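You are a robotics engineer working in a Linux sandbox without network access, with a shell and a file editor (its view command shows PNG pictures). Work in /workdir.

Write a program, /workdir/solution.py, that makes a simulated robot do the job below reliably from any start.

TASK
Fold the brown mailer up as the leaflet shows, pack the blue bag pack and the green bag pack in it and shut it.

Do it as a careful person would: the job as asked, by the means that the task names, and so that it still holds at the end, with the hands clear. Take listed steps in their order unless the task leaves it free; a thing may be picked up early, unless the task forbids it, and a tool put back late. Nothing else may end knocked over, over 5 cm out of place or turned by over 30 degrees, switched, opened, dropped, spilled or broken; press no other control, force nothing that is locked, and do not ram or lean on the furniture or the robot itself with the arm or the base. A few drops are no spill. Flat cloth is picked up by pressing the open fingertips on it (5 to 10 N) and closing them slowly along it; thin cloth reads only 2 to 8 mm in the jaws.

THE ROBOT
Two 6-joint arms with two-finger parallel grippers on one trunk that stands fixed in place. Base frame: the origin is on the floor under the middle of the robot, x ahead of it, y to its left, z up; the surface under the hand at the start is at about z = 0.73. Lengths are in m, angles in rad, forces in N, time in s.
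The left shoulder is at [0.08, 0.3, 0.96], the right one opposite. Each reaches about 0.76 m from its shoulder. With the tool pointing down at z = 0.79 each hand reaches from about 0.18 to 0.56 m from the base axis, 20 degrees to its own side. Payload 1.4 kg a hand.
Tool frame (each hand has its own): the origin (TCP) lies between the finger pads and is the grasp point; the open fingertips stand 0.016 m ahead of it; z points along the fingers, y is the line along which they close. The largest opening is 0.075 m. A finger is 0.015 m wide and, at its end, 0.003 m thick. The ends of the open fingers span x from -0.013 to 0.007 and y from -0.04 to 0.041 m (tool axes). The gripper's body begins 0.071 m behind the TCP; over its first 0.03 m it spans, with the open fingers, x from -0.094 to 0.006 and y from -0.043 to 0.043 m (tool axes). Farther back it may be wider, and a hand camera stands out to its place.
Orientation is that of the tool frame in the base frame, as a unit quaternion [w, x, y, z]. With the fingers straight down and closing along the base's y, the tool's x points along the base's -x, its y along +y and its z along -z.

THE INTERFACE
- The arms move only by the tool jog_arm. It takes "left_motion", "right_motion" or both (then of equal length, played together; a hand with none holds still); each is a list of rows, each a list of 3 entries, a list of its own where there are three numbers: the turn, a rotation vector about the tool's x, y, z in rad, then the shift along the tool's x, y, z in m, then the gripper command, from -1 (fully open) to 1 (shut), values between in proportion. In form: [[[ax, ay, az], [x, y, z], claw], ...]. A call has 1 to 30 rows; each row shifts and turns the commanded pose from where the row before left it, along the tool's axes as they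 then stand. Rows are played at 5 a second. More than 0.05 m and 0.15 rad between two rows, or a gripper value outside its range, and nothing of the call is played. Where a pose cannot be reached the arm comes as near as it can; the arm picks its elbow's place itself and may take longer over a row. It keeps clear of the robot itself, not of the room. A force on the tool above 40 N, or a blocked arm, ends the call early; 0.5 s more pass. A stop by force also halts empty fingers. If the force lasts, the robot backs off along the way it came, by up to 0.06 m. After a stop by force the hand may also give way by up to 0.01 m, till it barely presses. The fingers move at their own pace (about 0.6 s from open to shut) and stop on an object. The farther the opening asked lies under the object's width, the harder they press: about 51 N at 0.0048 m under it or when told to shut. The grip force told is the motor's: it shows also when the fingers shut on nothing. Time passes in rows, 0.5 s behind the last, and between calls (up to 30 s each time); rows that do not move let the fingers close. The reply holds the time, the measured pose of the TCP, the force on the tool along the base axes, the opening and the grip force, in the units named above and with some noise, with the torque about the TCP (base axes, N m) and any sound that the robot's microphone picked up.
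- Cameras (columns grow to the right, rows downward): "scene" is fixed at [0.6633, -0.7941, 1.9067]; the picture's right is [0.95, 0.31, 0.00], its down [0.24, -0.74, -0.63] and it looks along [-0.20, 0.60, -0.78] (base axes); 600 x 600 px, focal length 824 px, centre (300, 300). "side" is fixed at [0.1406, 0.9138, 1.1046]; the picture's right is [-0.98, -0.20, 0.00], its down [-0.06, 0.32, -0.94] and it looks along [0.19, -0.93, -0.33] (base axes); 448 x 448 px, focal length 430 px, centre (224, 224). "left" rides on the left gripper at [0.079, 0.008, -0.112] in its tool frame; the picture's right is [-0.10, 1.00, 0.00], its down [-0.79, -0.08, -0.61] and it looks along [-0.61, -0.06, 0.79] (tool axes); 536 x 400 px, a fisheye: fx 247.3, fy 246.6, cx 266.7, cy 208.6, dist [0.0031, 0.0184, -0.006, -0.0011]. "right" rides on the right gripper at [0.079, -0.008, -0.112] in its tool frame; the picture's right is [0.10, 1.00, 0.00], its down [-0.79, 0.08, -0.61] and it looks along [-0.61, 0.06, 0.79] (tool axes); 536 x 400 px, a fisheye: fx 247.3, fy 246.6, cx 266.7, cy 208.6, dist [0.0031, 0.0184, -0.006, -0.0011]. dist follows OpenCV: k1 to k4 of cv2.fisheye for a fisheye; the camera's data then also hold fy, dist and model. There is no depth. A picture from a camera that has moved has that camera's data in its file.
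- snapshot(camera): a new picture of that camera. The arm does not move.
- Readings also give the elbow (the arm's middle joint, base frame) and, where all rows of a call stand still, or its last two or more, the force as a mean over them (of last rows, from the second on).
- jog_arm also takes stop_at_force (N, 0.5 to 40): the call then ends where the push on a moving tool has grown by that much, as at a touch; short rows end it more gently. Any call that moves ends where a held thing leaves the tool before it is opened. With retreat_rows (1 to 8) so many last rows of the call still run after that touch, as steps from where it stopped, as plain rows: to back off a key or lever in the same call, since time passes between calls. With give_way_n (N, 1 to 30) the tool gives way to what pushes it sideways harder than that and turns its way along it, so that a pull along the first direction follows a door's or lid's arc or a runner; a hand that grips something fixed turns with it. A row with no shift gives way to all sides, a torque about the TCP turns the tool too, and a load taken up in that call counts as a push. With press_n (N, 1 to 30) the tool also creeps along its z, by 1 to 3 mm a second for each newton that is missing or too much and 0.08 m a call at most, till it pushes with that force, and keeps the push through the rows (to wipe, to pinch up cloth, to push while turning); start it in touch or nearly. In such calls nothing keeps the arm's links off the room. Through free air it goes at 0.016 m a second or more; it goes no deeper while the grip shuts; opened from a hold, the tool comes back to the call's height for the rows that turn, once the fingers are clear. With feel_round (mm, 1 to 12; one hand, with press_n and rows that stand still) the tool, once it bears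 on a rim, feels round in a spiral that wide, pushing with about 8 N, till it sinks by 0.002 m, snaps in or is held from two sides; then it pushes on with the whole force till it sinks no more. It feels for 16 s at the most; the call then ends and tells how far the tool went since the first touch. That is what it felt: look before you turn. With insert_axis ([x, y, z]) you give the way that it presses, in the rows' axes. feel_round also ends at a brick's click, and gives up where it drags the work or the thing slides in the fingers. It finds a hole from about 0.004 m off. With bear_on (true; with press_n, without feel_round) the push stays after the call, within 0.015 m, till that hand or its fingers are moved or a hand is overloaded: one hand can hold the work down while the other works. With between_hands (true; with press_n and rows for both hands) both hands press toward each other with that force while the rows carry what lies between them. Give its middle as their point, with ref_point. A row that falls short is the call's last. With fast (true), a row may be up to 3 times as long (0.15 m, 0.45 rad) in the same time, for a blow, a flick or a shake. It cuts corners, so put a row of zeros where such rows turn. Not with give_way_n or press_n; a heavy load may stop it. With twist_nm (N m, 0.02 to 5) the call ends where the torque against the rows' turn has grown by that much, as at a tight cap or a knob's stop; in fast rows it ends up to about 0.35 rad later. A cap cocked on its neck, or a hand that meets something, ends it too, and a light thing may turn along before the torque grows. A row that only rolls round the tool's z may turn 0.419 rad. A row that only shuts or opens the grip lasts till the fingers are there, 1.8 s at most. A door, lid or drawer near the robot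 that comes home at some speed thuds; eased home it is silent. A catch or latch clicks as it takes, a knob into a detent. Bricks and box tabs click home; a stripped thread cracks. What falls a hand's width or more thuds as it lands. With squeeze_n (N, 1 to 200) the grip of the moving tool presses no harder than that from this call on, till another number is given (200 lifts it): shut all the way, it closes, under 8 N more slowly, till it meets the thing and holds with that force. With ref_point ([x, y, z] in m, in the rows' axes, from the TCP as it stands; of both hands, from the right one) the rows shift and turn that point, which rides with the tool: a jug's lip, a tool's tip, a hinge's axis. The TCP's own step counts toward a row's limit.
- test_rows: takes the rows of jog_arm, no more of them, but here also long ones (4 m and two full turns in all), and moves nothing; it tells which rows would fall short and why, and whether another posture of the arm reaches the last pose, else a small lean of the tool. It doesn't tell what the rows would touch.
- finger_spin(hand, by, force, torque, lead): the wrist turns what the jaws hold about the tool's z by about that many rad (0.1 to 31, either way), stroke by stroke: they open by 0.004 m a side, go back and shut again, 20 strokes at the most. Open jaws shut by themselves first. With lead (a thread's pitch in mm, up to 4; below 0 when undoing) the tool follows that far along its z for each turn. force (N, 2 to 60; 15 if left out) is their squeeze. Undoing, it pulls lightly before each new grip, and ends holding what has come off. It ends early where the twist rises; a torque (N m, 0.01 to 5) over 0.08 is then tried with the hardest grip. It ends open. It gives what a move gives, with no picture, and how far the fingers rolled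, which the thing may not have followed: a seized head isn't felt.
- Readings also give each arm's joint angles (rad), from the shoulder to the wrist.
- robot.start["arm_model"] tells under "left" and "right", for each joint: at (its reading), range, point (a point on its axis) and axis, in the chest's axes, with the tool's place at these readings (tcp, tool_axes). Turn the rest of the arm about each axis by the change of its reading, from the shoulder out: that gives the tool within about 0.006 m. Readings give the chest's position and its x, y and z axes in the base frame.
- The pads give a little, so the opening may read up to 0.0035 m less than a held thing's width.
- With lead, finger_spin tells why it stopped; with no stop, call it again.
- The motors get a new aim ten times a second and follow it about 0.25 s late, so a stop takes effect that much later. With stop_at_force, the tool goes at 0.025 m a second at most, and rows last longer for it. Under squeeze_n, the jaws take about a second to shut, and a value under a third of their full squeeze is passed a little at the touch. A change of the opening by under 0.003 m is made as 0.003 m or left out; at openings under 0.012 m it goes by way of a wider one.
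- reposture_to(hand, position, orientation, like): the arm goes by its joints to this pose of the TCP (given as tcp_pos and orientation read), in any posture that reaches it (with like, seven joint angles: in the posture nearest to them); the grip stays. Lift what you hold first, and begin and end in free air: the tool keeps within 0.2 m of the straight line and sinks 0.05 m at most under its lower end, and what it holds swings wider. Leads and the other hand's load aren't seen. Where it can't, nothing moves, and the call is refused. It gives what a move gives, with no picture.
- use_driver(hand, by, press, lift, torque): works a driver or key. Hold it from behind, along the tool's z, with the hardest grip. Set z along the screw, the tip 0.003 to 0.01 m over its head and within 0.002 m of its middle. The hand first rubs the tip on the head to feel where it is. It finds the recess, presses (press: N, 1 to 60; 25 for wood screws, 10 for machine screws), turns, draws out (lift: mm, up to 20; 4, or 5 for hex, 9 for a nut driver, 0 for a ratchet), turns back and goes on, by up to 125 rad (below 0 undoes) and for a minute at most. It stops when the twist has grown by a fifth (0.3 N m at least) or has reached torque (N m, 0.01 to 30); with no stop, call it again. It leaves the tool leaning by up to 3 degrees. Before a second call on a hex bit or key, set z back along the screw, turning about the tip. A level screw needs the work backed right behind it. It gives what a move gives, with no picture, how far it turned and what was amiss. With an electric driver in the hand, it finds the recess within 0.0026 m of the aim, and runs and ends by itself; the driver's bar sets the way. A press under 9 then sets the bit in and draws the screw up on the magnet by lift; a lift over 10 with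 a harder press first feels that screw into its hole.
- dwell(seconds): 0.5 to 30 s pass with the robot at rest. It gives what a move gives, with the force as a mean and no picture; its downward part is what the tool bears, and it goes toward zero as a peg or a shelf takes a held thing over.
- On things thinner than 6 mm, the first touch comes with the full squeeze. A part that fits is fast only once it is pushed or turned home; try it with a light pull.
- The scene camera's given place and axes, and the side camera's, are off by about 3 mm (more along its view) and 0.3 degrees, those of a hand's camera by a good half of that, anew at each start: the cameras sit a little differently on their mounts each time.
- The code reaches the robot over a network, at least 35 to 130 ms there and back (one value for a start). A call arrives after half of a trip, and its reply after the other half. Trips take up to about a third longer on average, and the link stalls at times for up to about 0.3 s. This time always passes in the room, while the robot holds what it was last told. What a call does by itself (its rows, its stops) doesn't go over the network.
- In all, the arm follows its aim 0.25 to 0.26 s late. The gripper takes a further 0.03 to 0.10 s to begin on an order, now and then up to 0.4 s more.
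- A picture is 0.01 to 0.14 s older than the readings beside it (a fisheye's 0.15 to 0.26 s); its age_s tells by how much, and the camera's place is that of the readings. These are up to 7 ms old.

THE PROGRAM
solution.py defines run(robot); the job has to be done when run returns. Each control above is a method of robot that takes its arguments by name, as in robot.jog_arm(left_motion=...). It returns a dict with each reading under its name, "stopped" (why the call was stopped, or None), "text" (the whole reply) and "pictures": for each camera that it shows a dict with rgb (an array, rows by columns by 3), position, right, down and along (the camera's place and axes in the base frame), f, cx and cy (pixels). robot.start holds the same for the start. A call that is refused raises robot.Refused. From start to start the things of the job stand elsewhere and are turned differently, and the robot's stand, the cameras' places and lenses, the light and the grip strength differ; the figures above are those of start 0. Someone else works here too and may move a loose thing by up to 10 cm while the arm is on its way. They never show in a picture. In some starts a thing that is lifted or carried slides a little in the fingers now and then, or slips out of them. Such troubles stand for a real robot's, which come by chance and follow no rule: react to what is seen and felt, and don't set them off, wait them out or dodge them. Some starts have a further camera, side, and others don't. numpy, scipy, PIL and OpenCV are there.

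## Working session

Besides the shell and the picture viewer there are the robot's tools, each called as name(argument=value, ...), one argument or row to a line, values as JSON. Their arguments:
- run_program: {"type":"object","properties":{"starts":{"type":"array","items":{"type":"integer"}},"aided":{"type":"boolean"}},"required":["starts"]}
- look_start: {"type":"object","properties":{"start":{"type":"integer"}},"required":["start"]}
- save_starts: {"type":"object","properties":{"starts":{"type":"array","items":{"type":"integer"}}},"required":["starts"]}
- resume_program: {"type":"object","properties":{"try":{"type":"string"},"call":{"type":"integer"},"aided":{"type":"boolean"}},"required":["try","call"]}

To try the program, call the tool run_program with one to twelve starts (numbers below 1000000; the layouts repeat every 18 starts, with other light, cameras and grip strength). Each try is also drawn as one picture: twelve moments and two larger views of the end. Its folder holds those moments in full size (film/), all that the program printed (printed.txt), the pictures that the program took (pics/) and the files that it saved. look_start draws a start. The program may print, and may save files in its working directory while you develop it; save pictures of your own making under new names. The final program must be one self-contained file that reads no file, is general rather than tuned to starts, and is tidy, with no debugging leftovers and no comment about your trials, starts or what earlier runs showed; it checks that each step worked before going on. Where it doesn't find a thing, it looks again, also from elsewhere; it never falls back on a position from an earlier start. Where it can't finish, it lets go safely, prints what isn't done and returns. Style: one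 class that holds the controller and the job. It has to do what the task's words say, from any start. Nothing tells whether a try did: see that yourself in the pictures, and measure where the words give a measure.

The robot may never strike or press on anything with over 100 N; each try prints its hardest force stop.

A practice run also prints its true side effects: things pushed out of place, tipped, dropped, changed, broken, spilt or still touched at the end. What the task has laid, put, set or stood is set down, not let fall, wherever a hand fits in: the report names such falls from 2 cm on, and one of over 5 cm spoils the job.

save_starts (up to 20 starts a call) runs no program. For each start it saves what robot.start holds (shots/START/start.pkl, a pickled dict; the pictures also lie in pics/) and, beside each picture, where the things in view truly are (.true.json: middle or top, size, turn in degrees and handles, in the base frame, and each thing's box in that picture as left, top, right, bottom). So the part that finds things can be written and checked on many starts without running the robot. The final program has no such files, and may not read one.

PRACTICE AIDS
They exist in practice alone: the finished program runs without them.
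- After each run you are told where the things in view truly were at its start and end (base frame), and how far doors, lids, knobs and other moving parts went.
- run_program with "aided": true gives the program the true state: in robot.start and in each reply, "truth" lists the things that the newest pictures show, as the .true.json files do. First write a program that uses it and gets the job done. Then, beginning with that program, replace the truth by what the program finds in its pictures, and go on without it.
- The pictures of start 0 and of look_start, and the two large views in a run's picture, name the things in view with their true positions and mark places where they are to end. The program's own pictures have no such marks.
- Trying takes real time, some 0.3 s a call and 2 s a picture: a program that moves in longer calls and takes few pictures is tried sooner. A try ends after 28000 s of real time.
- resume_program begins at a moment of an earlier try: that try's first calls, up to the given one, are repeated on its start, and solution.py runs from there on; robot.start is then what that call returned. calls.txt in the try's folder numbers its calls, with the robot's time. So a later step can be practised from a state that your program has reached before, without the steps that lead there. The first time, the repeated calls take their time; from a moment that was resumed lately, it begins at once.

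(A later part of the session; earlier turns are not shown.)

```bash
cd /workdir && sed -n 1,420p final_solution.py
```

```text
"""Fold the brown mailer, pack the two bag packs in it and shut it.

The job is described in millimetres and degrees in the mailer's own frame: the origin lies
on the table under the middle of the base, X points to the lid, Y to the left of it, Z up.
The arms are described in metres and radians in the robot's base frame.
"""
import re
from contextlib import suppress
from types import SimpleNamespace

import cv2
import numpy as np

LEFT, RIGHT = 1, -1
NAME = {LEFT: 'left', RIGHT: 'right'}
DEG = np.pi / 180
TABLE = 0.730
DOWN = np.diag([-1.0, 1.0, -1.0])

# Arm: the six moving joints, their stiffness, and the lag that friction and sag give them.
JOINTS = [0, 1, 3, 4, 5, 6]
STIFFNESS = np.array([80, 80, 80, 10, 10, 10.0])
FRICTION = np.array([0.43, 1.5, 1.0, 0.7, 0.72, 0.85]) * DEG
SAG = np.array([0, -0.3, 0, 0, 0, 0]) * DEG
MID_POSTURE = np.array([0.5, 0.8, 1.3, 0.7, 1.6, 0])

# Errors of an arm, as expected value and spread: joint offsets (6), shift and tilt of the
# shoulder (3 + 3), shift and tilt of the camera (3 + 3), backlash (6), joint scale (6).
ERROR_MEAN = np.r_[np.array([0, 1.1, 0, 0, 0, 0]) * DEG, -0.003, 0, 0, 0, -DEG, 0, np.zeros(6),
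                   np.array([0.2, 0.1, 0.1, 0.2, 0.2, 0.15]) * DEG, 0, 0.005, 0.001, -0.004, -0.004, -0.002]
ERROR_SPREAD = np.r_[np.array([0.6, 0.6, 0.7, 3.5, 1.2, 3]) * DEG, 0.02, 0.008, 0.005, np.array([0.3, 0.3, 0.5]) * DEG,
                     0.0014, 0.0014, 0.0025, [0.25 * DEG] * 3, [0.06 * DEG] * 3, [0.12 * DEG] * 3, [0.003] * 6]


def rot(vector):
    return cv2.Rodrigues(np.array(vector, float))[0]


def rotvec(R):
    v = np.array([R[2, 1] - R[1, 2], R[0, 2] - R[2, 0], R[1, 0] - R[0, 1]]) / 2
    sine, cosine = np.linalg.norm(v), (np.trace(R) - 1) / 2
    if sine < 1e-6:
        return v if cosine > 0 else cv2.Rodrigues(R)[0].ravel()
    return v * np.arctan2(sine, cosine) / sine


def quaternion_matrix(q):
    q = np.array(q, float) / np.linalg.norm(q)
    K = np.cross(np.eye(3), q[1:])
    return np.eye(3) + 2 * q[0] * K + 2 * K @ K


def matrix_quaternion(R):
    half = rotvec(R) / 2
    angle = np.linalg.norm(half)
    return [float(np.cos(angle)), *(half * np.sinc(angle / np.pi)).tolist()]


def spin(degrees):
    return rot([0, 0, degrees * DEG])


def wrap(degrees):
    return (degrees + 180) % 360 - 180


def attitude(heel, roll=0, pitch=0):
    """A hand that points down, its heel toward the given azimuth, then rolled and pitched."""
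    return spin(heel) @ rot([roll * DEG, 0, 0]) @ rot([0, pitch * DEG, 0]) @ DOWN


def fingertip(side=0, width=0):
    """The end of one finger (side +-1) or the point between both, in the tool's frame."""
    return np.array([0.5, side * (width / 2 + 1), 16.0])


def panel_table():
    """name: (parent, point on the crease, axis of the fold, outline when flat)."""
    table = {
        'base': (None, None, None, [(-54, -93), (54, -93), (54, 93), (-54, 93)]),
        'front': ('base', (-54, 0), (0, 1), [(-113, -90), (-54, -90), (-54, 90), (-113, 90)]),
        'back': ('base', (54, 0), (0, -1), [(54, -90), (113, -90), (113, 90), (54, 90)]),
        'lid': ('back', (113, 0), (0, -1), [(113, -82), (217.4, -82), (217.4, 82), (113, 82)]),
        'tuck': ('lid', (217.4, 0), (0, -1), [(217.4, -78), (253, -78), (265, -73), (269.5, -62),
                                              (269.5, 62), (265, 73), (253, 78), (217.4, 78)])}
    ear = [(57, 90), (111, 90), (110, 116), (95, 140), (60, 140), (57.5, 137)]
    wing = [(113.5, 82), (210.5, 82), (192, 132.5), (158, 132.5), (142, 122), (129, 110), (120, 98)]
    for side in (LEFT, RIGHT):
        for name, parent, crease, outline in (
                ('front ear', 'front', 90, [(-x, y) for x, y in ear[::-1]]),
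                ('back ear', 'back', 90, ear),
                ('outer', 'base', 93, [(-55.5, 93), (55.5, 93), (55.5, 152.5), (-55.5, 152.5)]),
                ('top', ('outer', side), 152.5, [(-51.5, 152.5), (51.5, 152.5), (51.5, 159), (-51.5, 159)]),
                ('inner', ('top', side), 159, [(-51.5, 159), (51.5, 159), (49, 217), (-49, 217)]),
                ('wing', 'lid', 82, wing)):
            table[name, side] = (parent, (0, side * crease), (side, 0),
                                 [(x, side * y) for x, y in outline[::side]])
    return table


def rim_points(outline, height=0, inset=0):
    """Points every few mm along an outline, and its direction at each but the corners."""
    points, directions = [], []
    corners = np.c_[outline, np.full(len(outline), height)]
    for a, b in zip(corners, np.roll(corners, -1, 0)):
        count, along = int(np.linalg.norm(b - a) / 6) + 1, (b - a) / np.linalg.norm(b - a)
        points += [a + (b - a) * i / count + inset * np.cross([0, 0, 1], along) for i in range(count)]
        directions += [along * (i > 0) for i in range(count)]
    return np.array(points), np.array(directions)


def side_folds(side, state):
    return {(part, side): angle for part, angle in zip(('outer', 'top', 'inner'), state)}


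def panel_poses(angles):
    """Turn and shift that take each panel from the flat blank to its folded place."""
    poses = {'base': (np.eye(3), np.array([0, 0, 1.5]))}
    for name, (parent, crease, axis, _) in list(PANELS.items())[1:]:
        (R, t), fold, crease = poses[parent], rot(np.r_[axis, 0] * angles[name] * DEG), np.r_[crease, 0]
        poses[name] = R @ fold, R @ (crease - fold @ crease) + t
    return poses


def flat_shape(points, margin=0):
    """Which points (X, Y) lie on the flat blank, grown by a margin."""
    image = np.zeros((700, 700), np.uint8)
    for *_, outline in PANELS.values():
        cv2.fillPoly(image, [np.round(np.add(outline, 350)).astype(np.int32)], 1)
    image = cv2.morphologyEx(image, cv2.MORPH_CLOSE, np.ones((5, 5)))
    depth = cv2.distanceTransform(image, cv2.DIST_L2, 5) - cv2.distanceTransform(1 - image, cv2.DIST_L2, 5)
    index = np.clip(np.round(points[..., :2] + 350), 0, 699).astype(int)
    return depth[index[..., 1], index[..., 0]] > -margin


def project(view, points):
    """Pixels of points given in mm in the base frame, with z counted from the table."""
    x, y, z = np.moveaxis((points - view.origin) @ view.axes, -1, 0)
    lens = view.lens
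    if lens.get('model') == 'fisheye':
        radius = np.hypot(x, y) + 1e-9
        angle = np.minimum(np.arctan2(radius, z), 1.6)
        scale = angle * np.polyval([*lens['dist'][::-1], 1], angle ** 2) / radius
    else:
        scale = 1 / np.maximum(z, 1)
    return np.stack([lens['cx'] + lens['f'] * x * scale, lens['cy'] + lens.get('fy', lens['f']) * y * scale], -1)


def pixel_rays(view, step):
    """The direction, near enough, in which every few pixels look."""
    lens = view.lens
    v, u = np.mgrid[step // 2:view.light.shape[0]:step, step // 2:view.light.shape[1]:step]
    x, y = (u - lens['cx']) / lens['f'], (v - lens['cy']) / lens['f']
    radius = np.hypot(x, y) + 1e-9
    angle = radius if lens.get('model') == 'fisheye' else np.arctan(radius)
    return np.stack([x / radius * np.sin(angle), y / radius * np.sin(angle), np.cos(angle)], -1) @ view.axes.T


def sample(image, pixels):
    """The image at pixels (rows x columns x 2), NaN outside it."""
    return cv2.remap(image, pixels.astype(np.float32), None, cv2.INTER_LINEAR, borderValue=(np.nan,) * 4)


def silhouette(view, rims):
    """The pixels that the panels with these rims cover."""
    cover = np.zeros(view.light.shape, np.float32)
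    ends = np.cumsum([len(points) for faces in RIMS.values() for points, _ in faces])
    for polygon in np.split(project(view, rims), ends[:-1]):
        cv2.fillPoly(cover, [np.clip(polygon * 8, -1e5, 1e5).astype(np.int32)], 1, shift=3)
    return cover


def plan_grid(step, near, far, left, height=0):
    x, y = np.meshgrid(np.arange(near, far, step), np.arange(-left, left + 1, step), indexing='ij')
    return np.stack([x, y, np.full(x.shape, height)], -1).astype(float)


def jacobian(function, x, steps):
    """The value, and its change for one step of each variable."""
    value = function(x)
    return value, np.array([(function(x + step * 0.01) - value) * 100 for step in np.diag(steps)]).T


PANELS = panel_table()
RIMS = {name: [rim_points(panel[3], face) for face in (-1.5, 1.5)] for name, panel in PANELS.items()}
PACK_TINT = {'blue': np.array([-0.5, 0, 0.5]), 'green': np.array([-1, 2, -1]) / 3}
SEATED = (90, 80, 99)
SIDE_STATES = [SEATED, (0, 0, 0), (15, 2, 2), (30, 5, 5), (50, 10, 8), (51, 35, 30), (51, 43, 55), (52, 45, 70)]
LEAN = 2.2
ATTEMPTS = 5
BLANK_MIDDLE = np.array([55.0, 0, 0])
SURVEY_TURNS = [(0, 0, -10), (-65, -30, -10), (75, 30, -10), (75, -30, 0), (30, 0, -40), (-50, 40, -30), (-85, 0, -30)]


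class Trouble(Exception):
    """A step did not go as planned."""


class MailerJob:
    def __init__(self, robot):
        self.robot = robot
        self.reading = robot.start
        self.links, self.command, self.width, self.target, self.aim = {}, {}, {}, {}, {}
        self.heading, self.load, self.error, self.sightings = {}, {}, {}, {}
        for hand, name in NAME.items():
            self.links[hand] = self.measure_links(robot.start['arm_model'][name])
            self.error[hand] = ERROR_MEAN.copy()
            self.sightings[hand] = []
            self.width[hand] = 75.0
            self.rest_here(hand)
        self.clicks, self.packs, self.adrift = 0, {}, set()
        self.place, self.held_place = np.zeros(3), np.zeros(3)
        self.angle, self.loose = dict.fromkeys(PANELS, 0.0), ()
        self.mirror, self.holder, self.attempt = 1, None, 0
        self.depth = self.limit = None

    # ------------------------------------------------------------------ kinematics

    def measure_links(self, model):
        chest = np.array([0, 0, 0.96])
        axes = np.array(model['axis'])[JOINTS]
        u, _, v = np.linalg.svd(np.array(model['tool_axes']).T)
        links = dict(at=np.array(model['at'])[JOINTS], range=np.array(model['range'])[JOINTS],
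                     points=np.array(model['point'])[JOINTS] + chest,
                     axes=axes / np.linalg.norm(axes, axis=1)[:, None],
                     tcp=np.array(model['tcp']) + chest, tool=u @ v)
        posture = np.array([0, 0.5, 1.5, 1.0, np.pi / 2, 0])
        p, R, points, axes = self.chain(links, posture)
        along = np.linalg.lstsq(np.c_[axes[4], -axes[5]], points[5] - points[4], rcond=None)[0][0]
        wrist = points[4] + axes[4] * along
        plane = np.r_[points[1:4], [wrist]] @ [1, 0, 1j] - points[0, 0]
        links.update(posture=posture, wrist=R.T @ (wrist - p), shoulder=plane[0], bones=np.diff(plane),
                     pitch=np.arctan2(R[0, 2], -R[2, 2]),
                     signs=np.sign([axes[0, 2], *-axes[1:4, 1], axes[4, 0], -axes[5, 2]]))
        return links

    @staticmethod
    def chain(links, q):
        """The tool's nominal pose, and a point on each joint's axis with its direction."""
        R, t, points, axes = np.eye(3), np.zeros(3), [], []
        for point, axis, turn in zip(links['points'], links['axes'], q - links['at']):
            points.append(R @ point + t)
            axes.append(R @ axis)
            step = rot(axis * turn)
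            R, t = R @ step, t + R @ (point - step @ point)
        return R @ links['tcp'] + t, R @ links['tool'], np.array(points), np.array(axes)

    @staticmethod
    def unchain(links, p, R):
        """Joint angles for a nominal pose, elbow up; too far a pose overstretches the elbow."""
        wrist = p + R @ links['wrist']
        out = wrist[:2] - links['points'][0, :2]
        azimuth = np.arctan2(out[1], out[0])
        M = rot([0, 0, -azimuth]) @ R
        roll, pitch = np.arcsin(np.clip(M[1, 2], -1, 1)), np.arctan2(M[0, 2], -M[2, 2])
        twist = attitude(0, roll / DEG).T @ rot([0, pitch, 0]) @ M
        pitch -= links['pitch']
        upper, fore, offset = links['bones']
        span = complex(np.hypot(*out), wrist[2]) - links['shoulder'] - offset * np.exp(1j * pitch)
        a, b = abs(upper), abs(fore)
        cosine = max((abs(span) ** 2 - a * a - b * b) / (2 * a * b), -1)
        elbow = np.arccos(cosine) if cosine < 1 else -np.sqrt(2 * cosine - 2)
        lift = np.angle(span) + np.arctan2(b * np.sin(elbow), a + b * np.cos(elbow))
        first, second = lift - np.angle(upper), lift - elbow - np.angle(fore)
        turns = [azimuth, first, second - first, pitch - second, roll, np.arctan2(twist[1, 0], twist[0, 0])]
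        return links['posture'] + links['signs'] * turns

    def true_pose(self, hand, angles, error=None):
        e = self.error[hand] if error is None else error
        links = self.links[hand]
        p, R = self.chain(links, angles + e[:6] + e[24:] * (angles - MID_POSTURE))[:2]
        tilt, root = rot(e[9:12]), links['points'][0]
        return tilt @ (p - root) + root + e[6:9], tilt @ R

    def angles_for(self, hand, p, R):
        e, links = self.error[hand], self.links[hand]
        tilt, root = rot(e[9:12]), links['points'][0]
        q = self.unchain(links, tilt.T @ (p - root - e[6:9]) + root, tilt.T @ R)
        return (q - e[:6] + e[24:] * MID_POSTURE) / (1 + e[24:])

    def slack(self, hand, angles):
        """How far the nearest joint is from its end stop."""
        low, high = self.links[hand]['range'].T
        return min((angles - low).min(), (high - angles).min())

    def balls(self, hand, angles, width):
        """Spheres (x, y, z above the table, radius; mm) that cover the hand and the arm."""
        p, R, points, axes = self.chain(self.links[hand], angles)
        finger = np.array([(0, 1, 12, 6), (-5, 2, 3, 11), (-10, 3, -8, 16), (-18, 5, -22, 23),
                           (-45, 7, -35, 21), (-15, 9, -47, 22), (-78, 9, -46, 21)]) + [0, width / 2, 0, 0]
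        half = np.vstack([finger, [(-18, 22, -72, 26), (-70, 22, -72, 26)]])
        tool = np.vstack([half, half * [1, -1, 1, 1], [(-44, 0, z, 31) for z in (-110, -145, -180)],
                          [(20, 0, -120, 10), (50, 0, -120, 10), (83, 8 * hand, -119, 18)]])
        wrist = R @ [-44, 0, -167]
        shoulder, elbow, pitch, roll = (points[1:5] - p) * 1000
        motor = (roll - wrist) / np.linalg.norm(roll - wrist)
        crook = pitch + rot(0.24 * axes[2]) @ (elbow - pitch)
        limbs = [(wrist + 35 * motor, wrist + 72 * motor, 2, 38), (pitch, wrist + 45 * motor, 2, 40),
                 (crook, pitch, 7, 38), (shoulder, elbow, 7, 42)]
        balls = np.vstack([np.c_[tool[:, :3] @ R.T, tool[:, 3]]] +
                          [np.c_[np.linspace(a, b, count), [radius] * count] for a, b, count, radius in limbs])
        p_true, R_true = self.true_pose(hand, angles)
        balls[:, :3] = balls[:, :3] @ R @ R_true.T + (p_true - [0, 0, TABLE]) * 1000
        return balls

    def posture(self, hand, leg):
        return self.angles_for(hand, leg['p'] - leg['R'] @ leg['by'], leg['R'])

    def ease(self, hand, leg):
        """How comfortably the arm reaches a leg's end, clear of its stand: above 0.2 is good."""
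        angles = self.posture(hand, leg)
        x, y, z, radius = self.balls(hand, angles, leg['width'] or 0)[:-7].T
        stand = np.linalg.norm(np.clip([x - 166, np.abs(y) - 430, np.abs(z - 90) - 35], 0, None), axis=0) - radius
        return min(self.slack(hand, angles), angles[2] - 0.25, stand.min() / 100)

    def read_joints(self, hand):
        return np.array(self.reading[NAME[hand] + '_joint angles'])[JOINTS]

    def read_pose(self, hand):
        return (np.array(self.reading[NAME[hand] + '_tcp_pos']),
                quaternion_matrix(self.reading[NAME[hand] + '_orientation']))

    def read_width(self, hand):
        return self.reading[NAME[hand] + '_grip_width'] * 1000

    def sensed_pose(self, hand, q=None, lag=None, error=None):
        """Where the tool truly is, from the motors' angles and the way they are pulled."""
        if q is None:
            q = self.read_joints(hand)
            lag = self.target[hand] - q
        e = self.error[hand] if error is None else error
        return self.true_pose(hand, q - e[18:24] * np.tanh(lag / (0.6 * FRICTION)), e)

    # ---------------------------------------------------------------------- motion

    def rest_here(self, hand):
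        """The robot has taken the measured pose as its command."""
        self.command[hand] = self.read_pose(hand)
        self.target[hand] = self.read_joints(hand)
        self.aim[hand] = self.read_joints(hand)
        self.heading[hand] = np.zeros(6)
        self.load[hand] = np.zeros(6)

    def frame(self, place=None, mirror=None):
        """Axes and origin of the mailer's frame; mirrored work has its Y reversed."""
        x, y, turn = self.place if place is None else place
        return spin(turn) * [1, mirror or self.mirror, 1], np.array([x / 1000, y / 1000, TABLE])

    def leg(self, point, turn, width=None, by=fingertip(), push=(0, 0, 0), at=None,
            pace=20, rows=None, place=None, mirror=None):
        """One straight move of the tool point `by` to `point`, pushing with `push` through `at`."""
        axes, origin = self.frame(place, mirror)
        flip = np.array([1, mirror or self.mirror, 1])
        R = axes @ (attitude(*turn) if len(np.shape(turn)) == 1 else turn) * flip
        by = by * flip / 1000
        p = axes @ point / 1000 + origin
        force = axes @ push
        lever = R @ by + (0 if at is None else axes @ np.subtract(at, point) / 1000)
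        return dict(p=p, R=R, width=width, by=by, load=np.r_[force, np.cross(lever, force)],
                    pace=pace / 1000, rows=rows)

    def route(self, hand, legs):
        """Joint angles, opening and load for each row along the legs."""
        angles, width, load = self.aim[hand], self.width[hand], self.load[hand]
        steps = []
        for leg in legs:
            p0, R0 = self.true_pose(hand, angles)
            by, turn = leg['by'], rotvec(R0.T @ leg['R'])
            shift = leg['p'] - p0 - R0 @ by
            width = width if leg['width'] is None else leg['width']
            first, last = angles, self.posture(hand, leg)
            rows = leg['rows'] or int(max(np.linalg.norm(shift) / leg['pace'],
                                          np.abs(last - first).max() / (5 * leg['pace']))) + 1
            for t in np.arange(1, rows + 1) / rows:
                if leg.get('swing'):
                    angles = first + (last - first) * t
                else:
                    R = R0 @ rot(turn * t)
                    angles = self.angles_for(hand, p0 + R0 @ by + shift * t - R @ by, R)
                steps.append((angles, width, load + (leg['load'] - load) * t))
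            load = leg['load']
        return steps

    def go(self, legs, rest=0, **options):
        """Play the legs of one hand or both, and then some rows at rest."""
        routes = {hand: self.route(hand, way if isinstance(way, list) else [way]) for hand, way in legs.items()}
        if any(self.slack(hand, step[0]) < -0.05 for hand in routes for step in routes[hand]):
            raise Trouble('a pose is out of reach')
        steps = [{hand: route[min(i, len(route) - 1)] for hand, route in routes.items()}
                 for i in range(max(map(len, routes.values())) + rest)]
        while steps:
            steps = self.play(steps, options)

    def play(self, steps, options):
        """Send as many steps as fit into one call, and return those that are left."""
        rows, step_of_row = {hand: [] for hand in steps[0]}, []
        idle = {hand: (self.aim[hand], self.width[hand], self.load[hand]) for hand in NAME}
        for index, step in enumerate(steps):
            poses = {hand: self.lead(hand, *step[hand]) for hand in step}
            parts = 1 + int(max(max(np.linalg.norm(p - self.command[hand][0]) / 0.048,
                                    np.linalg.norm(rotvec(self.command[hand][1].T @ R)) / 0.145)
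                                for hand, (p, R) in poses.items()))
            if len(step_of_row) + parts > 30:
                break
            step_of_row += [index] * parts
            for left in range(parts, 0, -1):
                for hand, (p, R) in poses.items():
                    p0, R0 = self.command[hand]
                    shift, turn = (p - p0) / left, rotvec(R0.T @ R) / left
                    rows[hand].append([turn.tolist(), (R0.T @ shift).tolist(), 1 - self.width[hand] / 37.5])
                    self.command[hand] = (p0 + shift, R0 @ rot(turn))
        stop = self.send(rows, options)
        if not stop:
            return steps[step_of_row[-1] + 1:]
        brushed = re.search(r'row (\d+) \((\w+) hand\): the held thing left', stop)
        if brushed:
            index = step_of_row[min(int(brushed[1]), len(step_of_row)) - 1]
            rest = [{**idle, **step} for step in steps[index:]]
            if rest[0][LEFT if brushed[2] == 'left' else RIGHT][1] > 0:
                return rest
```

run_program(
  starts=[100,101,102,103,104,105,106,107,108,109,110,111],
)

```text
start 100: the program ran to its end; ended at 1141 s after 396 calls; force stops 0; side effects: none; picture: runs/119_start100/film.png
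truly, at the start (base frame, m): brown mailer middle [0.37, 0.041, 0.731], turned -107.0 degrees; blue bag pack middle [0.437, 0.379, 0.738], turned 4.0 degrees; brown mailer inside top [0.374, 0.04, 0.733], turned -107.0 degrees; green bag pack middle [0.503, -0.232, 0.738], turned -156.0 degrees; brown mailer right outer wall middle [0.333, -0.077, 0.731], turned to -0.0 degrees (shut 90.0, open 0.0); brown mailer right wall top middle [0.324, -0.108, 0.731], turned to 0.0 degrees (shut 90.0, open 0.0); brown mailer right inner wall middle [0.314, -0.139, 0.731], turned to 0.0 degrees (shut 90.0, open 0.0); brown mailer right front ear middle [0.258, -0.043, 0.731], turned to -0.0 degrees (shut 90.0, open 0.0); brown mailer right back ear middle [0.415, -0.092, 0.731], turned to 0.0 degrees (shut 90.0, open 0.0); brown mailer left front ear middle [0.326, 0.174, 0.731], turned to -0.0 degrees (shut 90.0, open 0.0); brown mailer left outer wall middle [0.407, 0.158, 0.731], turned to -0.0 degrees (shut 90.0, open 0.0); brown mailer left wall top middle [0.417, 0.19, 0.731], turned to 0.0 degrees (shut 90.0, open 0.0); brown mailer left inner wall middle [0.426, 0.22, 0.731], turned to 0.0 degrees (shut 90.0, open 0.0); brown mailer front wall middle [0.291, 0.066, 0.731], turned to 0.0 degrees (shut 90.0, open 0.0); brown mailer back wall middle [0.45, 0.016, 0.731], turned to -0.0 degrees (shut 90.0, open 0.0); brown mailer right lid wing middle [0.498, -0.108, 0.731], turned to 0.0 degrees (shut 90.0, open 0.0)
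truly, at the end (base frame, m): brown mailer middle [0.445, -0.085, 0.731], turned 12.0 degrees; blue bag pack middle [0.444, -0.088, 0.741], turned 12.0 degrees; brown mailer inside top [0.444, -0.081, 0.733], turned 12.0 degrees; green bag pack middle [0.445, -0.088, 0.758], turned 13.0 degrees; brown mailer left front ear middle [0.363, -0.134, 0.76], turned to 89.5 degrees (shut 90.0, open 0.0); brown mailer left wall top middle [0.357, -0.104, 0.791], turned to 80.8 degrees (shut 90.0, open 0.0); brown mailer left outer wall middle [0.353, -0.105, 0.761], turned to 89.6 degrees (shut 90.0, open 0.0); brown mailer left inner wall middle [0.36, -0.103, 0.763], turned to 98.4 degrees (shut 90.0, open 0.0); brown mailer left lid wing middle [0.369, -0.1, 0.767], turned to 103.2 degrees (shut 90.0, open 0.0); brown mailer front wall middle [0.456, -0.138, 0.761], turned to 89.4 degrees (shut 90.0, open 0.0); brown mailer tuck flap middle [0.455, -0.135, 0.76], turned to 88.0 degrees (shut 90.0, open 0.0); brown mailer left back ear middle [0.35, -0.075, 0.759], turned to 89.5 degrees (shut 90.0, open 0.0); brown mailer lid middle [0.445, -0.085, 0.788], turned to 91.5 degrees (shut 90.0, open 0.0); brown mailer right front ear middle [0.539, -0.096, 0.76], turned to 89.5 degrees (shut 90.0, open 0.0); brown mailer back wall middle [0.433, -0.033, 0.761], turned to 91.0 degrees (shut 90.0, open 0.0); brown mailer right wall top middle [0.533, -0.066, 0.791], turned to 81.1 degrees (shut 90.0, open 0.0)
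truly, parts that move: brown mailer right outer wall turns from 90 (shut) to 0 (open) degrees: -0 at the start, -0 to 90.5 on the way, 89.6 at the end; brown mailer right wall top turns from 90 (shut) to 0 (open) degrees: 0 at the start, 0 to 96.5 on the way, 81.1 at the end; brown mailer right inner wall turns from 90 (shut) to 0 (open) degrees: 0 at the start, 0 to 106.9 on the way, 98.1 at the end; brown mailer right front ear turns from 90 (shut) to 0 (open) degrees: -0 at the start, -20.7 to 154 on the way, 89.5 at the end; brown mailer right back ear turns from 90 (shut) to 0 (open) degrees: 0 at the start, -26.8 to 153.2 on the way, 89.5 at the end; brown mailer left front ear turns from 90 (shut) to 0 (open) degrees: -0 at the start, -20.7 to 152.4 on the way, 89.5 at the end; brown mailer left outer wall turns from 90 (shut) to 0 (open) degrees: -0 at the start, -0 to 90.5 on the way, 89.6 at the end; brown mailer left wall top turns from 90 (shut) to 0 (open) degrees: 0 at the start, 0 to 97 on the way, 80.8 at the end
The mailer is folded, packed and shut.

start 101: the program ran to its end; ended at 1127 s after 382 calls; force stops 0; side effects: none; picture: runs/119_start101/film.png
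truly, at the start (base frame, m): brown mailer middle [0.447, -0.026, 0.731], turned -123.0 degrees; blue bag pack middle [0.602, 0.293, 0.738], turned 4.0 degrees; brown mailer inside top [0.45, -0.028, 0.733], turned -123.0 degrees; green bag pack middle [0.431, -0.418, 0.738], turned 2.0 degrees; brown mailer right inner wall middle [0.344, -0.183, 0.731], turned to 0.0 degrees (shut 90.0, open 0.0); brown mailer right wall top middle [0.362, -0.156, 0.731], turned to 0.0 degrees (shut 90.0, open 0.0); brown mailer right front ear middle [0.316, -0.076, 0.731], turned to -0.0 degrees (shut 90.0, open 0.0); brown mailer right outer wall middle [0.38, -0.129, 0.731], turned to -0.0 degrees (shut 90.0, open 0.0); brown mailer right back ear middle [0.454, -0.166, 0.731], turned to 0.0 degrees (shut 90.0, open 0.0); brown mailer front wall middle [0.377, 0.02, 0.731], turned to 0.0 degrees (shut 90.0, open 0.0); brown mailer right lid wing middle [0.53, -0.203, 0.731], turned to 0.0 degrees (shut 90.0, open 0.0); brown mailer back wall middle [0.517, -0.071, 0.731], turned to -0.0 degrees (shut 90.0, open 0.0); brown mailer lid middle [0.586, -0.116, 0.731], turned to -0.0 degrees (shut 90.0, open 0.0); brown mailer left front ear middle [0.44, 0.115, 0.731], turned to -0.0 degrees (shut 90.0, open 0.0); brown mailer left outer wall middle [0.514, 0.077, 0.731], turned to -0.0 degrees (shut 90.0, open 0.0)
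truly, at the end (base frame, m): brown mailer middle [0.481, -0.069, 0.731], turned 11.0 degrees; blue bag pack middle [0.482, -0.073, 0.741], turned 11.0 degrees; brown mailer inside top [0.48, -0.065, 0.733], turned 11.0 degrees; green bag pack middle [0.476, -0.071, 0.758], turned -169.0 degrees; brown mailer left front ear middle [0.398, -0.116, 0.76], turned to 89.5 degrees (shut 90.0, open 0.0); brown mailer left wall top middle [0.392, -0.086, 0.791], turned to 81.1 degrees (shut 90.0, open 0.0); brown mailer left outer wall middle [0.389, -0.087, 0.761], turned to 89.6 degrees (shut 90.0, open 0.0); brown mailer left inner wall middle [0.396, -0.086, 0.763], turned to 98.1 degrees (shut 90.0, open 0.0); brown mailer left lid wing middle [0.405, -0.083, 0.767], turned to 103.2 degrees (shut 90.0, open 0.0); brown mailer front wall middle [0.491, -0.122, 0.761], turned to 89.4 degrees (shut 90.0, open 0.0); brown mailer tuck flap middle [0.49, -0.119, 0.76], turned to 88.1 degrees (shut 90.0, open 0.0); brown mailer left back ear middle [0.386, -0.057, 0.759], turned to 89.5 degrees (shut 90.0, open 0.0); brown mailer lid middle [0.481, -0.069, 0.788], turned to 91.5 degrees (shut 90.0, open 0.0); brown mailer back wall middle [0.47, -0.017, 0.761], turned to 91.0 degrees (shut 90.0, open 0.0); brown mailer right front ear middle [0.575, -0.082, 0.76], turned to 89.5 degrees (shut 90.0, open 0.0); brown mailer right lid wing middle [0.556, -0.053, 0.767], turned to 103.2 degrees (shut 90.0, open 0.0)
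truly, parts that move: brown mailer right inner wall turns from 90 (shut) to 0 (open) degrees: 0 at the start, 0 to 106.3 on the way, 98.2 at the end; brown mailer right wall top turns from 90 (shut) to 0 (open) degrees: 0 at the start, 0 to 93.5 on the way, 81 at the end; brown mailer right front ear turns from 90 (shut) to 0 (open) degrees: -0 at the start, -20 to 153.2 on the way, 89.5 at the end; brown mailer right outer wall turns from 90 (shut) to 0 (open) degrees: -0 at the start, -0 to 90.5 on the way, 89.6 at the end; brown mailer right back ear turns from 90 (shut) to 0 (open) degrees: 0 at the start, -25.3 to 153.4 on the way, 89.5 at the end; brown mailer front wall turns from 90 (shut) to 0 (open) degrees: 0 at the start, 0 to 145.2 on the way, 89.4 at the end; brown mailer right lid wing turns from 90 (shut) to 0 (open) degrees: 0 at the start, -10.9 to 172 on the way, 103.2 at the end; brown mailer back wall turns from 90 (shut) to 0 (open) degrees: -0 at the start, -0.1 to 148.4 on the way, 91 at the end
The mailer is folded, packed and shut.

start 102: the program ran to its end; ended at 1166 s after 401 calls; force stops 0; side effects: none; picture: runs/119_start102/film.png
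truly, at the start (base frame, m): brown mailer middle [0.422, 0.109, 0.731], turned 19.0 degrees; blue bag pack middle [0.526, 0.44, 0.738], turned -21.0 degrees; brown mailer inside top [0.421, 0.113, 0.733], turned 19.0 degrees; green bag pack middle [0.292, -0.182, 0.738], turned 158.0 degrees; brown mailer left front ear middle [0.341, -0.006, 0.731], turned to -0.0 degrees (shut 90.0, open 0.0); brown mailer left inner wall middle [0.244, 0.048, 0.731], turned to 0.0 degrees (shut 90.0, open 0.0); brown mailer left wall top middle [0.275, 0.058, 0.731], turned to 0.0 degrees (shut 90.0, open 0.0); brown mailer left outer wall middle [0.306, 0.069, 0.731], turned to -0.0 degrees (shut 90.0, open 0.0); brown mailer left back ear middle [0.288, 0.15, 0.731], turned to 0.0 degrees (shut 90.0, open 0.0); brown mailer front wall middle [0.449, 0.03, 0.731], turned to 0.0 degrees (shut 90.0, open 0.0); brown mailer back wall middle [0.395, 0.188, 0.731], turned to -0.0 degrees (shut 90.0, open 0.0); brown mailer left lid wing middle [0.27, 0.232, 0.731], turned to 0.0 degrees (shut 90.0, open 0.0); brown mailer tuck flap middle [0.342, 0.339, 0.731], turned to -0.0 degrees (shut 90.0, open 0.0); brown mailer right front ear middle [0.556, 0.068, 0.731], turned to -0.0 degrees (shut 90.0, open 0.0); brown mailer lid middle [0.368, 0.266, 0.731], turned to -0.0 degrees (shut 90.0, open 0.0); brown mailer right outer wall middle [0.538, 0.149, 0.731], turned to -0.0 degrees (shut 90.0, open 0.0)
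truly, at the end (base frame, m): brown mailer middle [0.451, -0.098, 0.731], turned 12.0 degrees; blue bag pack middle [0.451, -0.101, 0.741], turned 12.0 degrees; brown mailer inside top [0.45, -0.094, 0.733], turned 12.0 degrees; green bag pack middle [0.455, -0.094, 0.758], turned 13.0 degrees; brown mailer left front ear middle [0.369, -0.147, 0.76], turned to 89.5 degrees (shut 90.0, open 0.0); brown mailer left wall top middle [0.363, -0.117, 0.791], turned to 80.5 degrees (shut 90.0, open 0.0); brown mailer left outer wall middle [0.359, -0.118, 0.761], turned to 89.6 degrees (shut 90.0, open 0.0); brown mailer left inner wall middle [0.366, -0.117, 0.763], turned to 98.8 degrees (shut 90.0, open 0.0); brown mailer left lid wing middle [0.375, -0.114, 0.767], turned to 103.2 degrees (shut 90.0, open 0.0); brown mailer front wall middle [0.462, -0.151, 0.761], turned to 89.3 degrees (shut 90.0, open 0.0); brown mailer tuck flap middle [0.462, -0.148, 0.76], turned to 88.1 degrees (shut 90.0, open 0.0); brown mailer left back ear middle [0.356, -0.088, 0.759], turned to 89.5 degrees (shut 90.0, open 0.0); brown mailer lid middle [0.451, -0.098, 0.788], turned to 91.4 degrees (shut 90.0, open 0.0); brown mailer right front ear middle [0.545, -0.109, 0.76], turned to 89.5 degrees (shut 90.0, open 0.0); brown mailer back wall middle [0.439, -0.046, 0.761], turned to 91.1 degrees (shut 90.0, open 0.0); brown mailer right wall top middle [0.539, -0.079, 0.791], turned to 80.8 degrees (shut 90.0, open 0.0)
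truly, parts that move: brown mailer left front ear turns from 90 (shut) to 0 (open) degrees: -0 at the start, -19 to 151.3 on the way, 89.5 at the end; brown mailer left inner wall turns from 90 (shut) to 0 (open) degrees: 0 at the start, 0 to 107.3 on the way, 98.8 at the end; brown mailer left wall top turns from 90 (shut) to 0 (open) degrees: 0 at the start, 0 to 96 on the way, 80.5 at the end; brown mailer left outer wall turns from 90 (shut) to 0 (open) degrees: -0 at the start, -0 to 90.5 on the way, 89.6 at the end; brown mailer left back ear turns from 90 (shut) to 0 (open) degrees: 0 at the start, -26.9 to 154.6 on the way, 89.5 at the end; brown mailer front wall turns from 90 (shut) to 0 (open) degrees: 0 at the start, 0 to 144.8 on the way, 89.3 at the end; brown mailer back wall turns from 90 (shut) to 0 (open) degrees: -0 at the start, -0.1 to 148.8 on the way, 91.1 at the end; brown mailer left lid wing turns from 90 (shut) to 0 (open) degrees: 0 at the start, -11 to 172 on the way, 103.2 at the end
The mailer is folded, packed and shut.

start 103: the program ran to its end; ended at 1191 s after 421 calls; force stops 0; side effects: none; picture: runs/119_start103/film.png
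truly, at the start (base frame, m): brown mailer middle [0.429, -0.093, 0.731], turned 37.0 degrees; blue bag pack middle [0.465, 0.28, 0.738], turned 61.0 degrees; brown mailer inside top [0.427, -0.09, 0.733], turned 37.0 degrees; green bag pack middle [0.364, -0.437, 0.738], turned -19.0 degrees; brown mailer left wall top middle [0.304, -0.186, 0.731], turned to 0.0 degrees (shut 90.0, open 0.0); brown mailer left inner wall middle [0.278, -0.205, 0.731], turned to 0.0 degrees (shut 90.0, open 0.0); brown mailer left outer wall middle [0.33, -0.166, 0.731], turned to -0.0 degrees (shut 90.0, open 0.0); brown mailer left front ear middle [0.387, -0.226, 0.731], turned to -0.0 degrees (shut 90.0, open 0.0); brown mailer left back ear middle [0.289, -0.095, 0.731], turned to 0.0 degrees (shut 90.0, open 0.0); brown mailer front wall middle [0.479, -0.16, 0.731], turned to 0.0 degrees (shut 90.0, open 0.0); brown mailer back wall middle [0.379, -0.026, 0.731], turned to -0.0 degrees (shut 90.0, open 0.0); brown mailer left lid wing middle [0.247, -0.021, 0.731], turned to 0.0 degrees (shut 90.0, open 0.0); brown mailer lid middle [0.33, 0.04, 0.731], turned to -0.0 degrees (shut 90.0, open 0.0); brown mailer right front ear middle [0.569, -0.091, 0.731], turned to -0.0 degrees (shut 90.0, open 0.0); brown mailer right outer wall middle [0.528, -0.019, 0.731], turned to -0.0 degrees (shut 90.0, open 0.0); brown mailer right back ear middle [0.471, 0.041, 0.731], turned to 0.0 degrees (shut 90.0, open 0.0)
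truly, at the end (base frame, m): brown mailer middle [0.434, -0.092, 0.731], turned 13.0 degrees; blue bag pack middle [0.431, -0.094, 0.741], turned 13.0 degrees; brown mailer inside top [0.433, -0.088, 0.733], turned 13.0 degrees; green bag pack middle [0.432, -0.092, 0.758], turned -166.0 degrees; brown mailer left front ear middle [0.353, -0.142, 0.76], turned to 89.5 degrees (shut 90.0, open 0.0); brown mailer left wall top middle [0.346, -0.112, 0.791], turned to 81.2 degrees (shut 90.0, open 0.0); brown mailer left outer wall middle [0.342, -0.113, 0.761], turned to 89.6 degrees (shut 90.0, open 0.0); brown mailer left inner wall middle [0.349, -0.111, 0.763], turned to 98.0 degrees (shut 90.0, open 0.0); brown mailer front wall middle [0.446, -0.145, 0.761], turned to 89.4 degrees (shut 90.0, open 0.0); brown mailer left lid wing middle [0.358, -0.108, 0.767], turned to 103.2 degrees (shut 90.0, open 0.0); brown mailer tuck flap middle [0.445, -0.142, 0.76], turned to 88.0 degrees (shut 90.0, open 0.0); brown mailer left back ear middle [0.339, -0.083, 0.759], turned to 89.5 degrees (shut 90.0, open 0.0); brown mailer lid middle [0.433, -0.091, 0.788], turned to 91.5 degrees (shut 90.0, open 0.0); brown mailer right front ear middle [0.528, -0.102, 0.76], turned to 89.5 degrees (shut 90.0, open 0.0); brown mailer back wall middle [0.422, -0.04, 0.761], turned to 91.0 degrees (shut 90.0, open 0.0); brown mailer right wall top middle [0.521, -0.072, 0.791], turned to 81.2 degrees (shut 90.0, open 0.0)
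truly, parts that move: brown mailer left wall top turns from 90 (shut) to 0 (open) degrees: 0 at the start, 0 to 95.4 on the way, 81.2 at the end; brown mailer left inner wall turns from 90 (shut) to 0 (open) degrees: 0 at the start, 0 to 105.5 on the way, 98 at the end; brown mailer left outer wall turns from 90 (shut) to 0 (open) degrees: -0 at the start, -0 to 90.5 on the way, 89.6 at the end; brown mailer left front ear turns from 90 (shut) to 0 (open) degrees: -0 at the start, -19.2 to 151.6 on the way, 89.5 at the end; brown mailer left back ear turns from 90 (shut) to 0 (open) degrees: 0 at the start, -26.2 to 153.8 on the way, 89.5 at the end; brown mailer front wall turns from 90 (shut) to 0 (open) degrees: 0 at the start, 0 to 144.9 on the way, 89.4 at the end; brown mailer back wall turns from 90 (shut) to 0 (open) degrees: -0 at the start, -0 to 148.7 on the way, 91 at the end; brown mailer left lid wing turns from 90 (shut) to 0 (open) degrees: 0 at the start, -9.4 to 172 on the way, 103.2 at the end
The mailer is folded, packed and shut.

start 104: the program ran to its end; ended at 1186 s after 395 calls; force stops 0; side effects: none; picture: runs/119_start104/film.png
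truly, at the start (base frame, m): brown mailer middle [0.445, -0.003, 0.731], turned -71.0 degrees; blue bag pack middle [0.562, 0.377, 0.738], turned 42.0 degrees; brown mailer inside top [0.449, -0.002, 0.733], turned -71.0 degrees; green bag pack middle [0.608, -0.293, 0.738], turned 153.0 degrees; brown mailer left front ear middle [0.33, 0.077, 0.731], turned to -0.0 degrees (shut 90.0, open 0.0); brown mailer left inner wall middle [0.383, 0.175, 0.731], turned to 0.0 degrees (shut 90.0, open 0.0); brown mailer left wall top middle [0.393, 0.144, 0.731], turned to 0.0 degrees (shut 90.0, open 0.0); brown mailer left outer wall middle [0.404, 0.113, 0.731], turned to -0.0 degrees (shut 90.0, open 0.0); brown mailer front wall middle [0.366, -0.03, 0.731], turned to 0.0 degrees (shut 90.0, open 0.0); brown mailer left back ear middle [0.485, 0.132, 0.731], turned to 0.0 degrees (shut 90.0, open 0.0); brown mailer back wall middle [0.524, 0.025, 0.731], turned to -0.0 degrees (shut 90.0, open 0.0); brown mailer left lid wing middle [0.567, 0.15, 0.731], turned to 0.0 degrees (shut 90.0, open 0.0); brown mailer right front ear middle [0.405, -0.137, 0.731], turned to -0.0 degrees (shut 90.0, open 0.0); brown mailer lid middle [0.601, 0.052, 0.731], turned to -0.0 degrees (shut 90.0, open 0.0); brown mailer right outer wall middle [0.486, -0.119, 0.731], turned to -0.0 degrees (shut 90.0, open 0.0); brown mailer right back ear middle [0.56, -0.083, 0.731], turned to 0.0 degrees (shut 90.0, open 0.0)
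truly, at the end (base frame, m): brown mailer middle [0.433, -0.085, 0.731], turned 17.0 degrees; blue bag pack middle [0.433, -0.089, 0.741], turned 18.0 degrees; brown mailer inside top [0.432, -0.081, 0.733], turned 17.0 degrees; green bag pack middle [0.443, -0.078, 0.758], turned 18.0 degrees; brown mailer left front ear middle [0.356, -0.14, 0.76], turned to 89.5 degrees (shut 90.0, open 0.0); brown mailer left wall top middle [0.347, -0.111, 0.791], turned to 81.4 degrees (shut 90.0, open 0.0); brown mailer left outer wall middle [0.344, -0.112, 0.761], turned to 89.6 degrees (shut 90.0, open 0.0); brown mailer left inner wall middle [0.35, -0.11, 0.763], turned to 97.8 degrees (shut 90.0, open 0.0); brown mailer left lid wing middle [0.354, -0.108, 0.767], turned to 89.0 degrees (shut 90.0, open 0.0); brown mailer front wall middle [0.449, -0.137, 0.761], turned to 89.4 degrees (shut 90.0, open 0.0); brown mailer tuck flap middle [0.448, -0.134, 0.76], turned to 88.1 degrees (shut 90.0, open 0.0); brown mailer left back ear middle [0.338, -0.083, 0.759], turned to 89.5 degrees (shut 90.0, open 0.0); brown mailer lid middle [0.433, -0.084, 0.788], turned to 91.5 degrees (shut 90.0, open 0.0); brown mailer back wall middle [0.417, -0.034, 0.761], turned to 91.0 degrees (shut 90.0, open 0.0); brown mailer right front ear middle [0.528, -0.087, 0.76], turned to 89.5 degrees (shut 90.0, open 0.0); brown mailer right lid wing middle [0.507, -0.061, 0.767], turned to 102.7 degrees (shut 90.0, open 0.0)
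truly, parts that move: brown mailer left front ear turns from 90 (shut) to 0 (open) degrees: -0 at the start, -19.5 to 164.1 on the way, 89.5 at the end; brown mailer left inner wall turns from 90 (shut) to 0 (open) degrees: 0 at the start, 0 to 108.4 on the way, 97.8 at the end; brown mailer left wall top turns from 90 (shut) to 0 (open) degrees: 0 at the start, 0 to 96.5 on the way, 81.4 at the end; brown mailer left outer wall turns from 90 (shut) to 0 (open) degrees: -0 at the start, -0 to 90.5 on the way, 89.6 at the end; brown mailer front wall turns from 90 (shut) to 0 (open) degrees: 0 at the start, 0 to 145 on the way, 89.4 at the end; brown mailer left back ear turns from 90 (shut) to 0 (open) degrees: 0 at the start, -26.4 to 153.6 on the way, 89.5 at the end; brown mailer back wall turns from 90 (shut) to 0 (open) degrees: -0 at the start, -0 to 148.6 on the way, 91 at the end; brown mailer left lid wing turns from 90 (shut) to 0 (open) degrees: 0 at the start, -8.4 to 172 on the way, 89 at the end
The mailer is folded, packed and shut.

start 105: the program ran to its end; ended at 1235 s after 440 calls; force stops 0; side effects: none; picture: runs/119_start105/film.png
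truly, at the start (base frame, m): brown mailer middle [0.39, 0.056, 0.731], turned -104.0 degrees; blue bag pack middle [0.593, 0.278, 0.738], turned 113.0 degrees; brown mailer inside top [0.394, 0.055, 0.733], turned -104.0 degrees; green bag pack middle [0.508, -0.186, 0.738], turned 145.0 degrees; brown mailer right inner wall middle [0.346, -0.127, 0.731], turned to 0.0 degrees (shut 90.0, open 0.0); brown mailer left inner wall middle [0.434, 0.239, 0.731], turned to 0.0 degrees (shut 90.0, open 0.0); brown mailer left front ear middle [0.337, 0.186, 0.731], turned to -0.0 degrees (shut 90.0, open 0.0); brown mailer left wall top middle [0.427, 0.208, 0.731], turned to 0.0 degrees (shut 90.0, open 0.0); brown mailer right wall top middle [0.354, -0.095, 0.731], turned to 0.0 degrees (shut 90.0, open 0.0)
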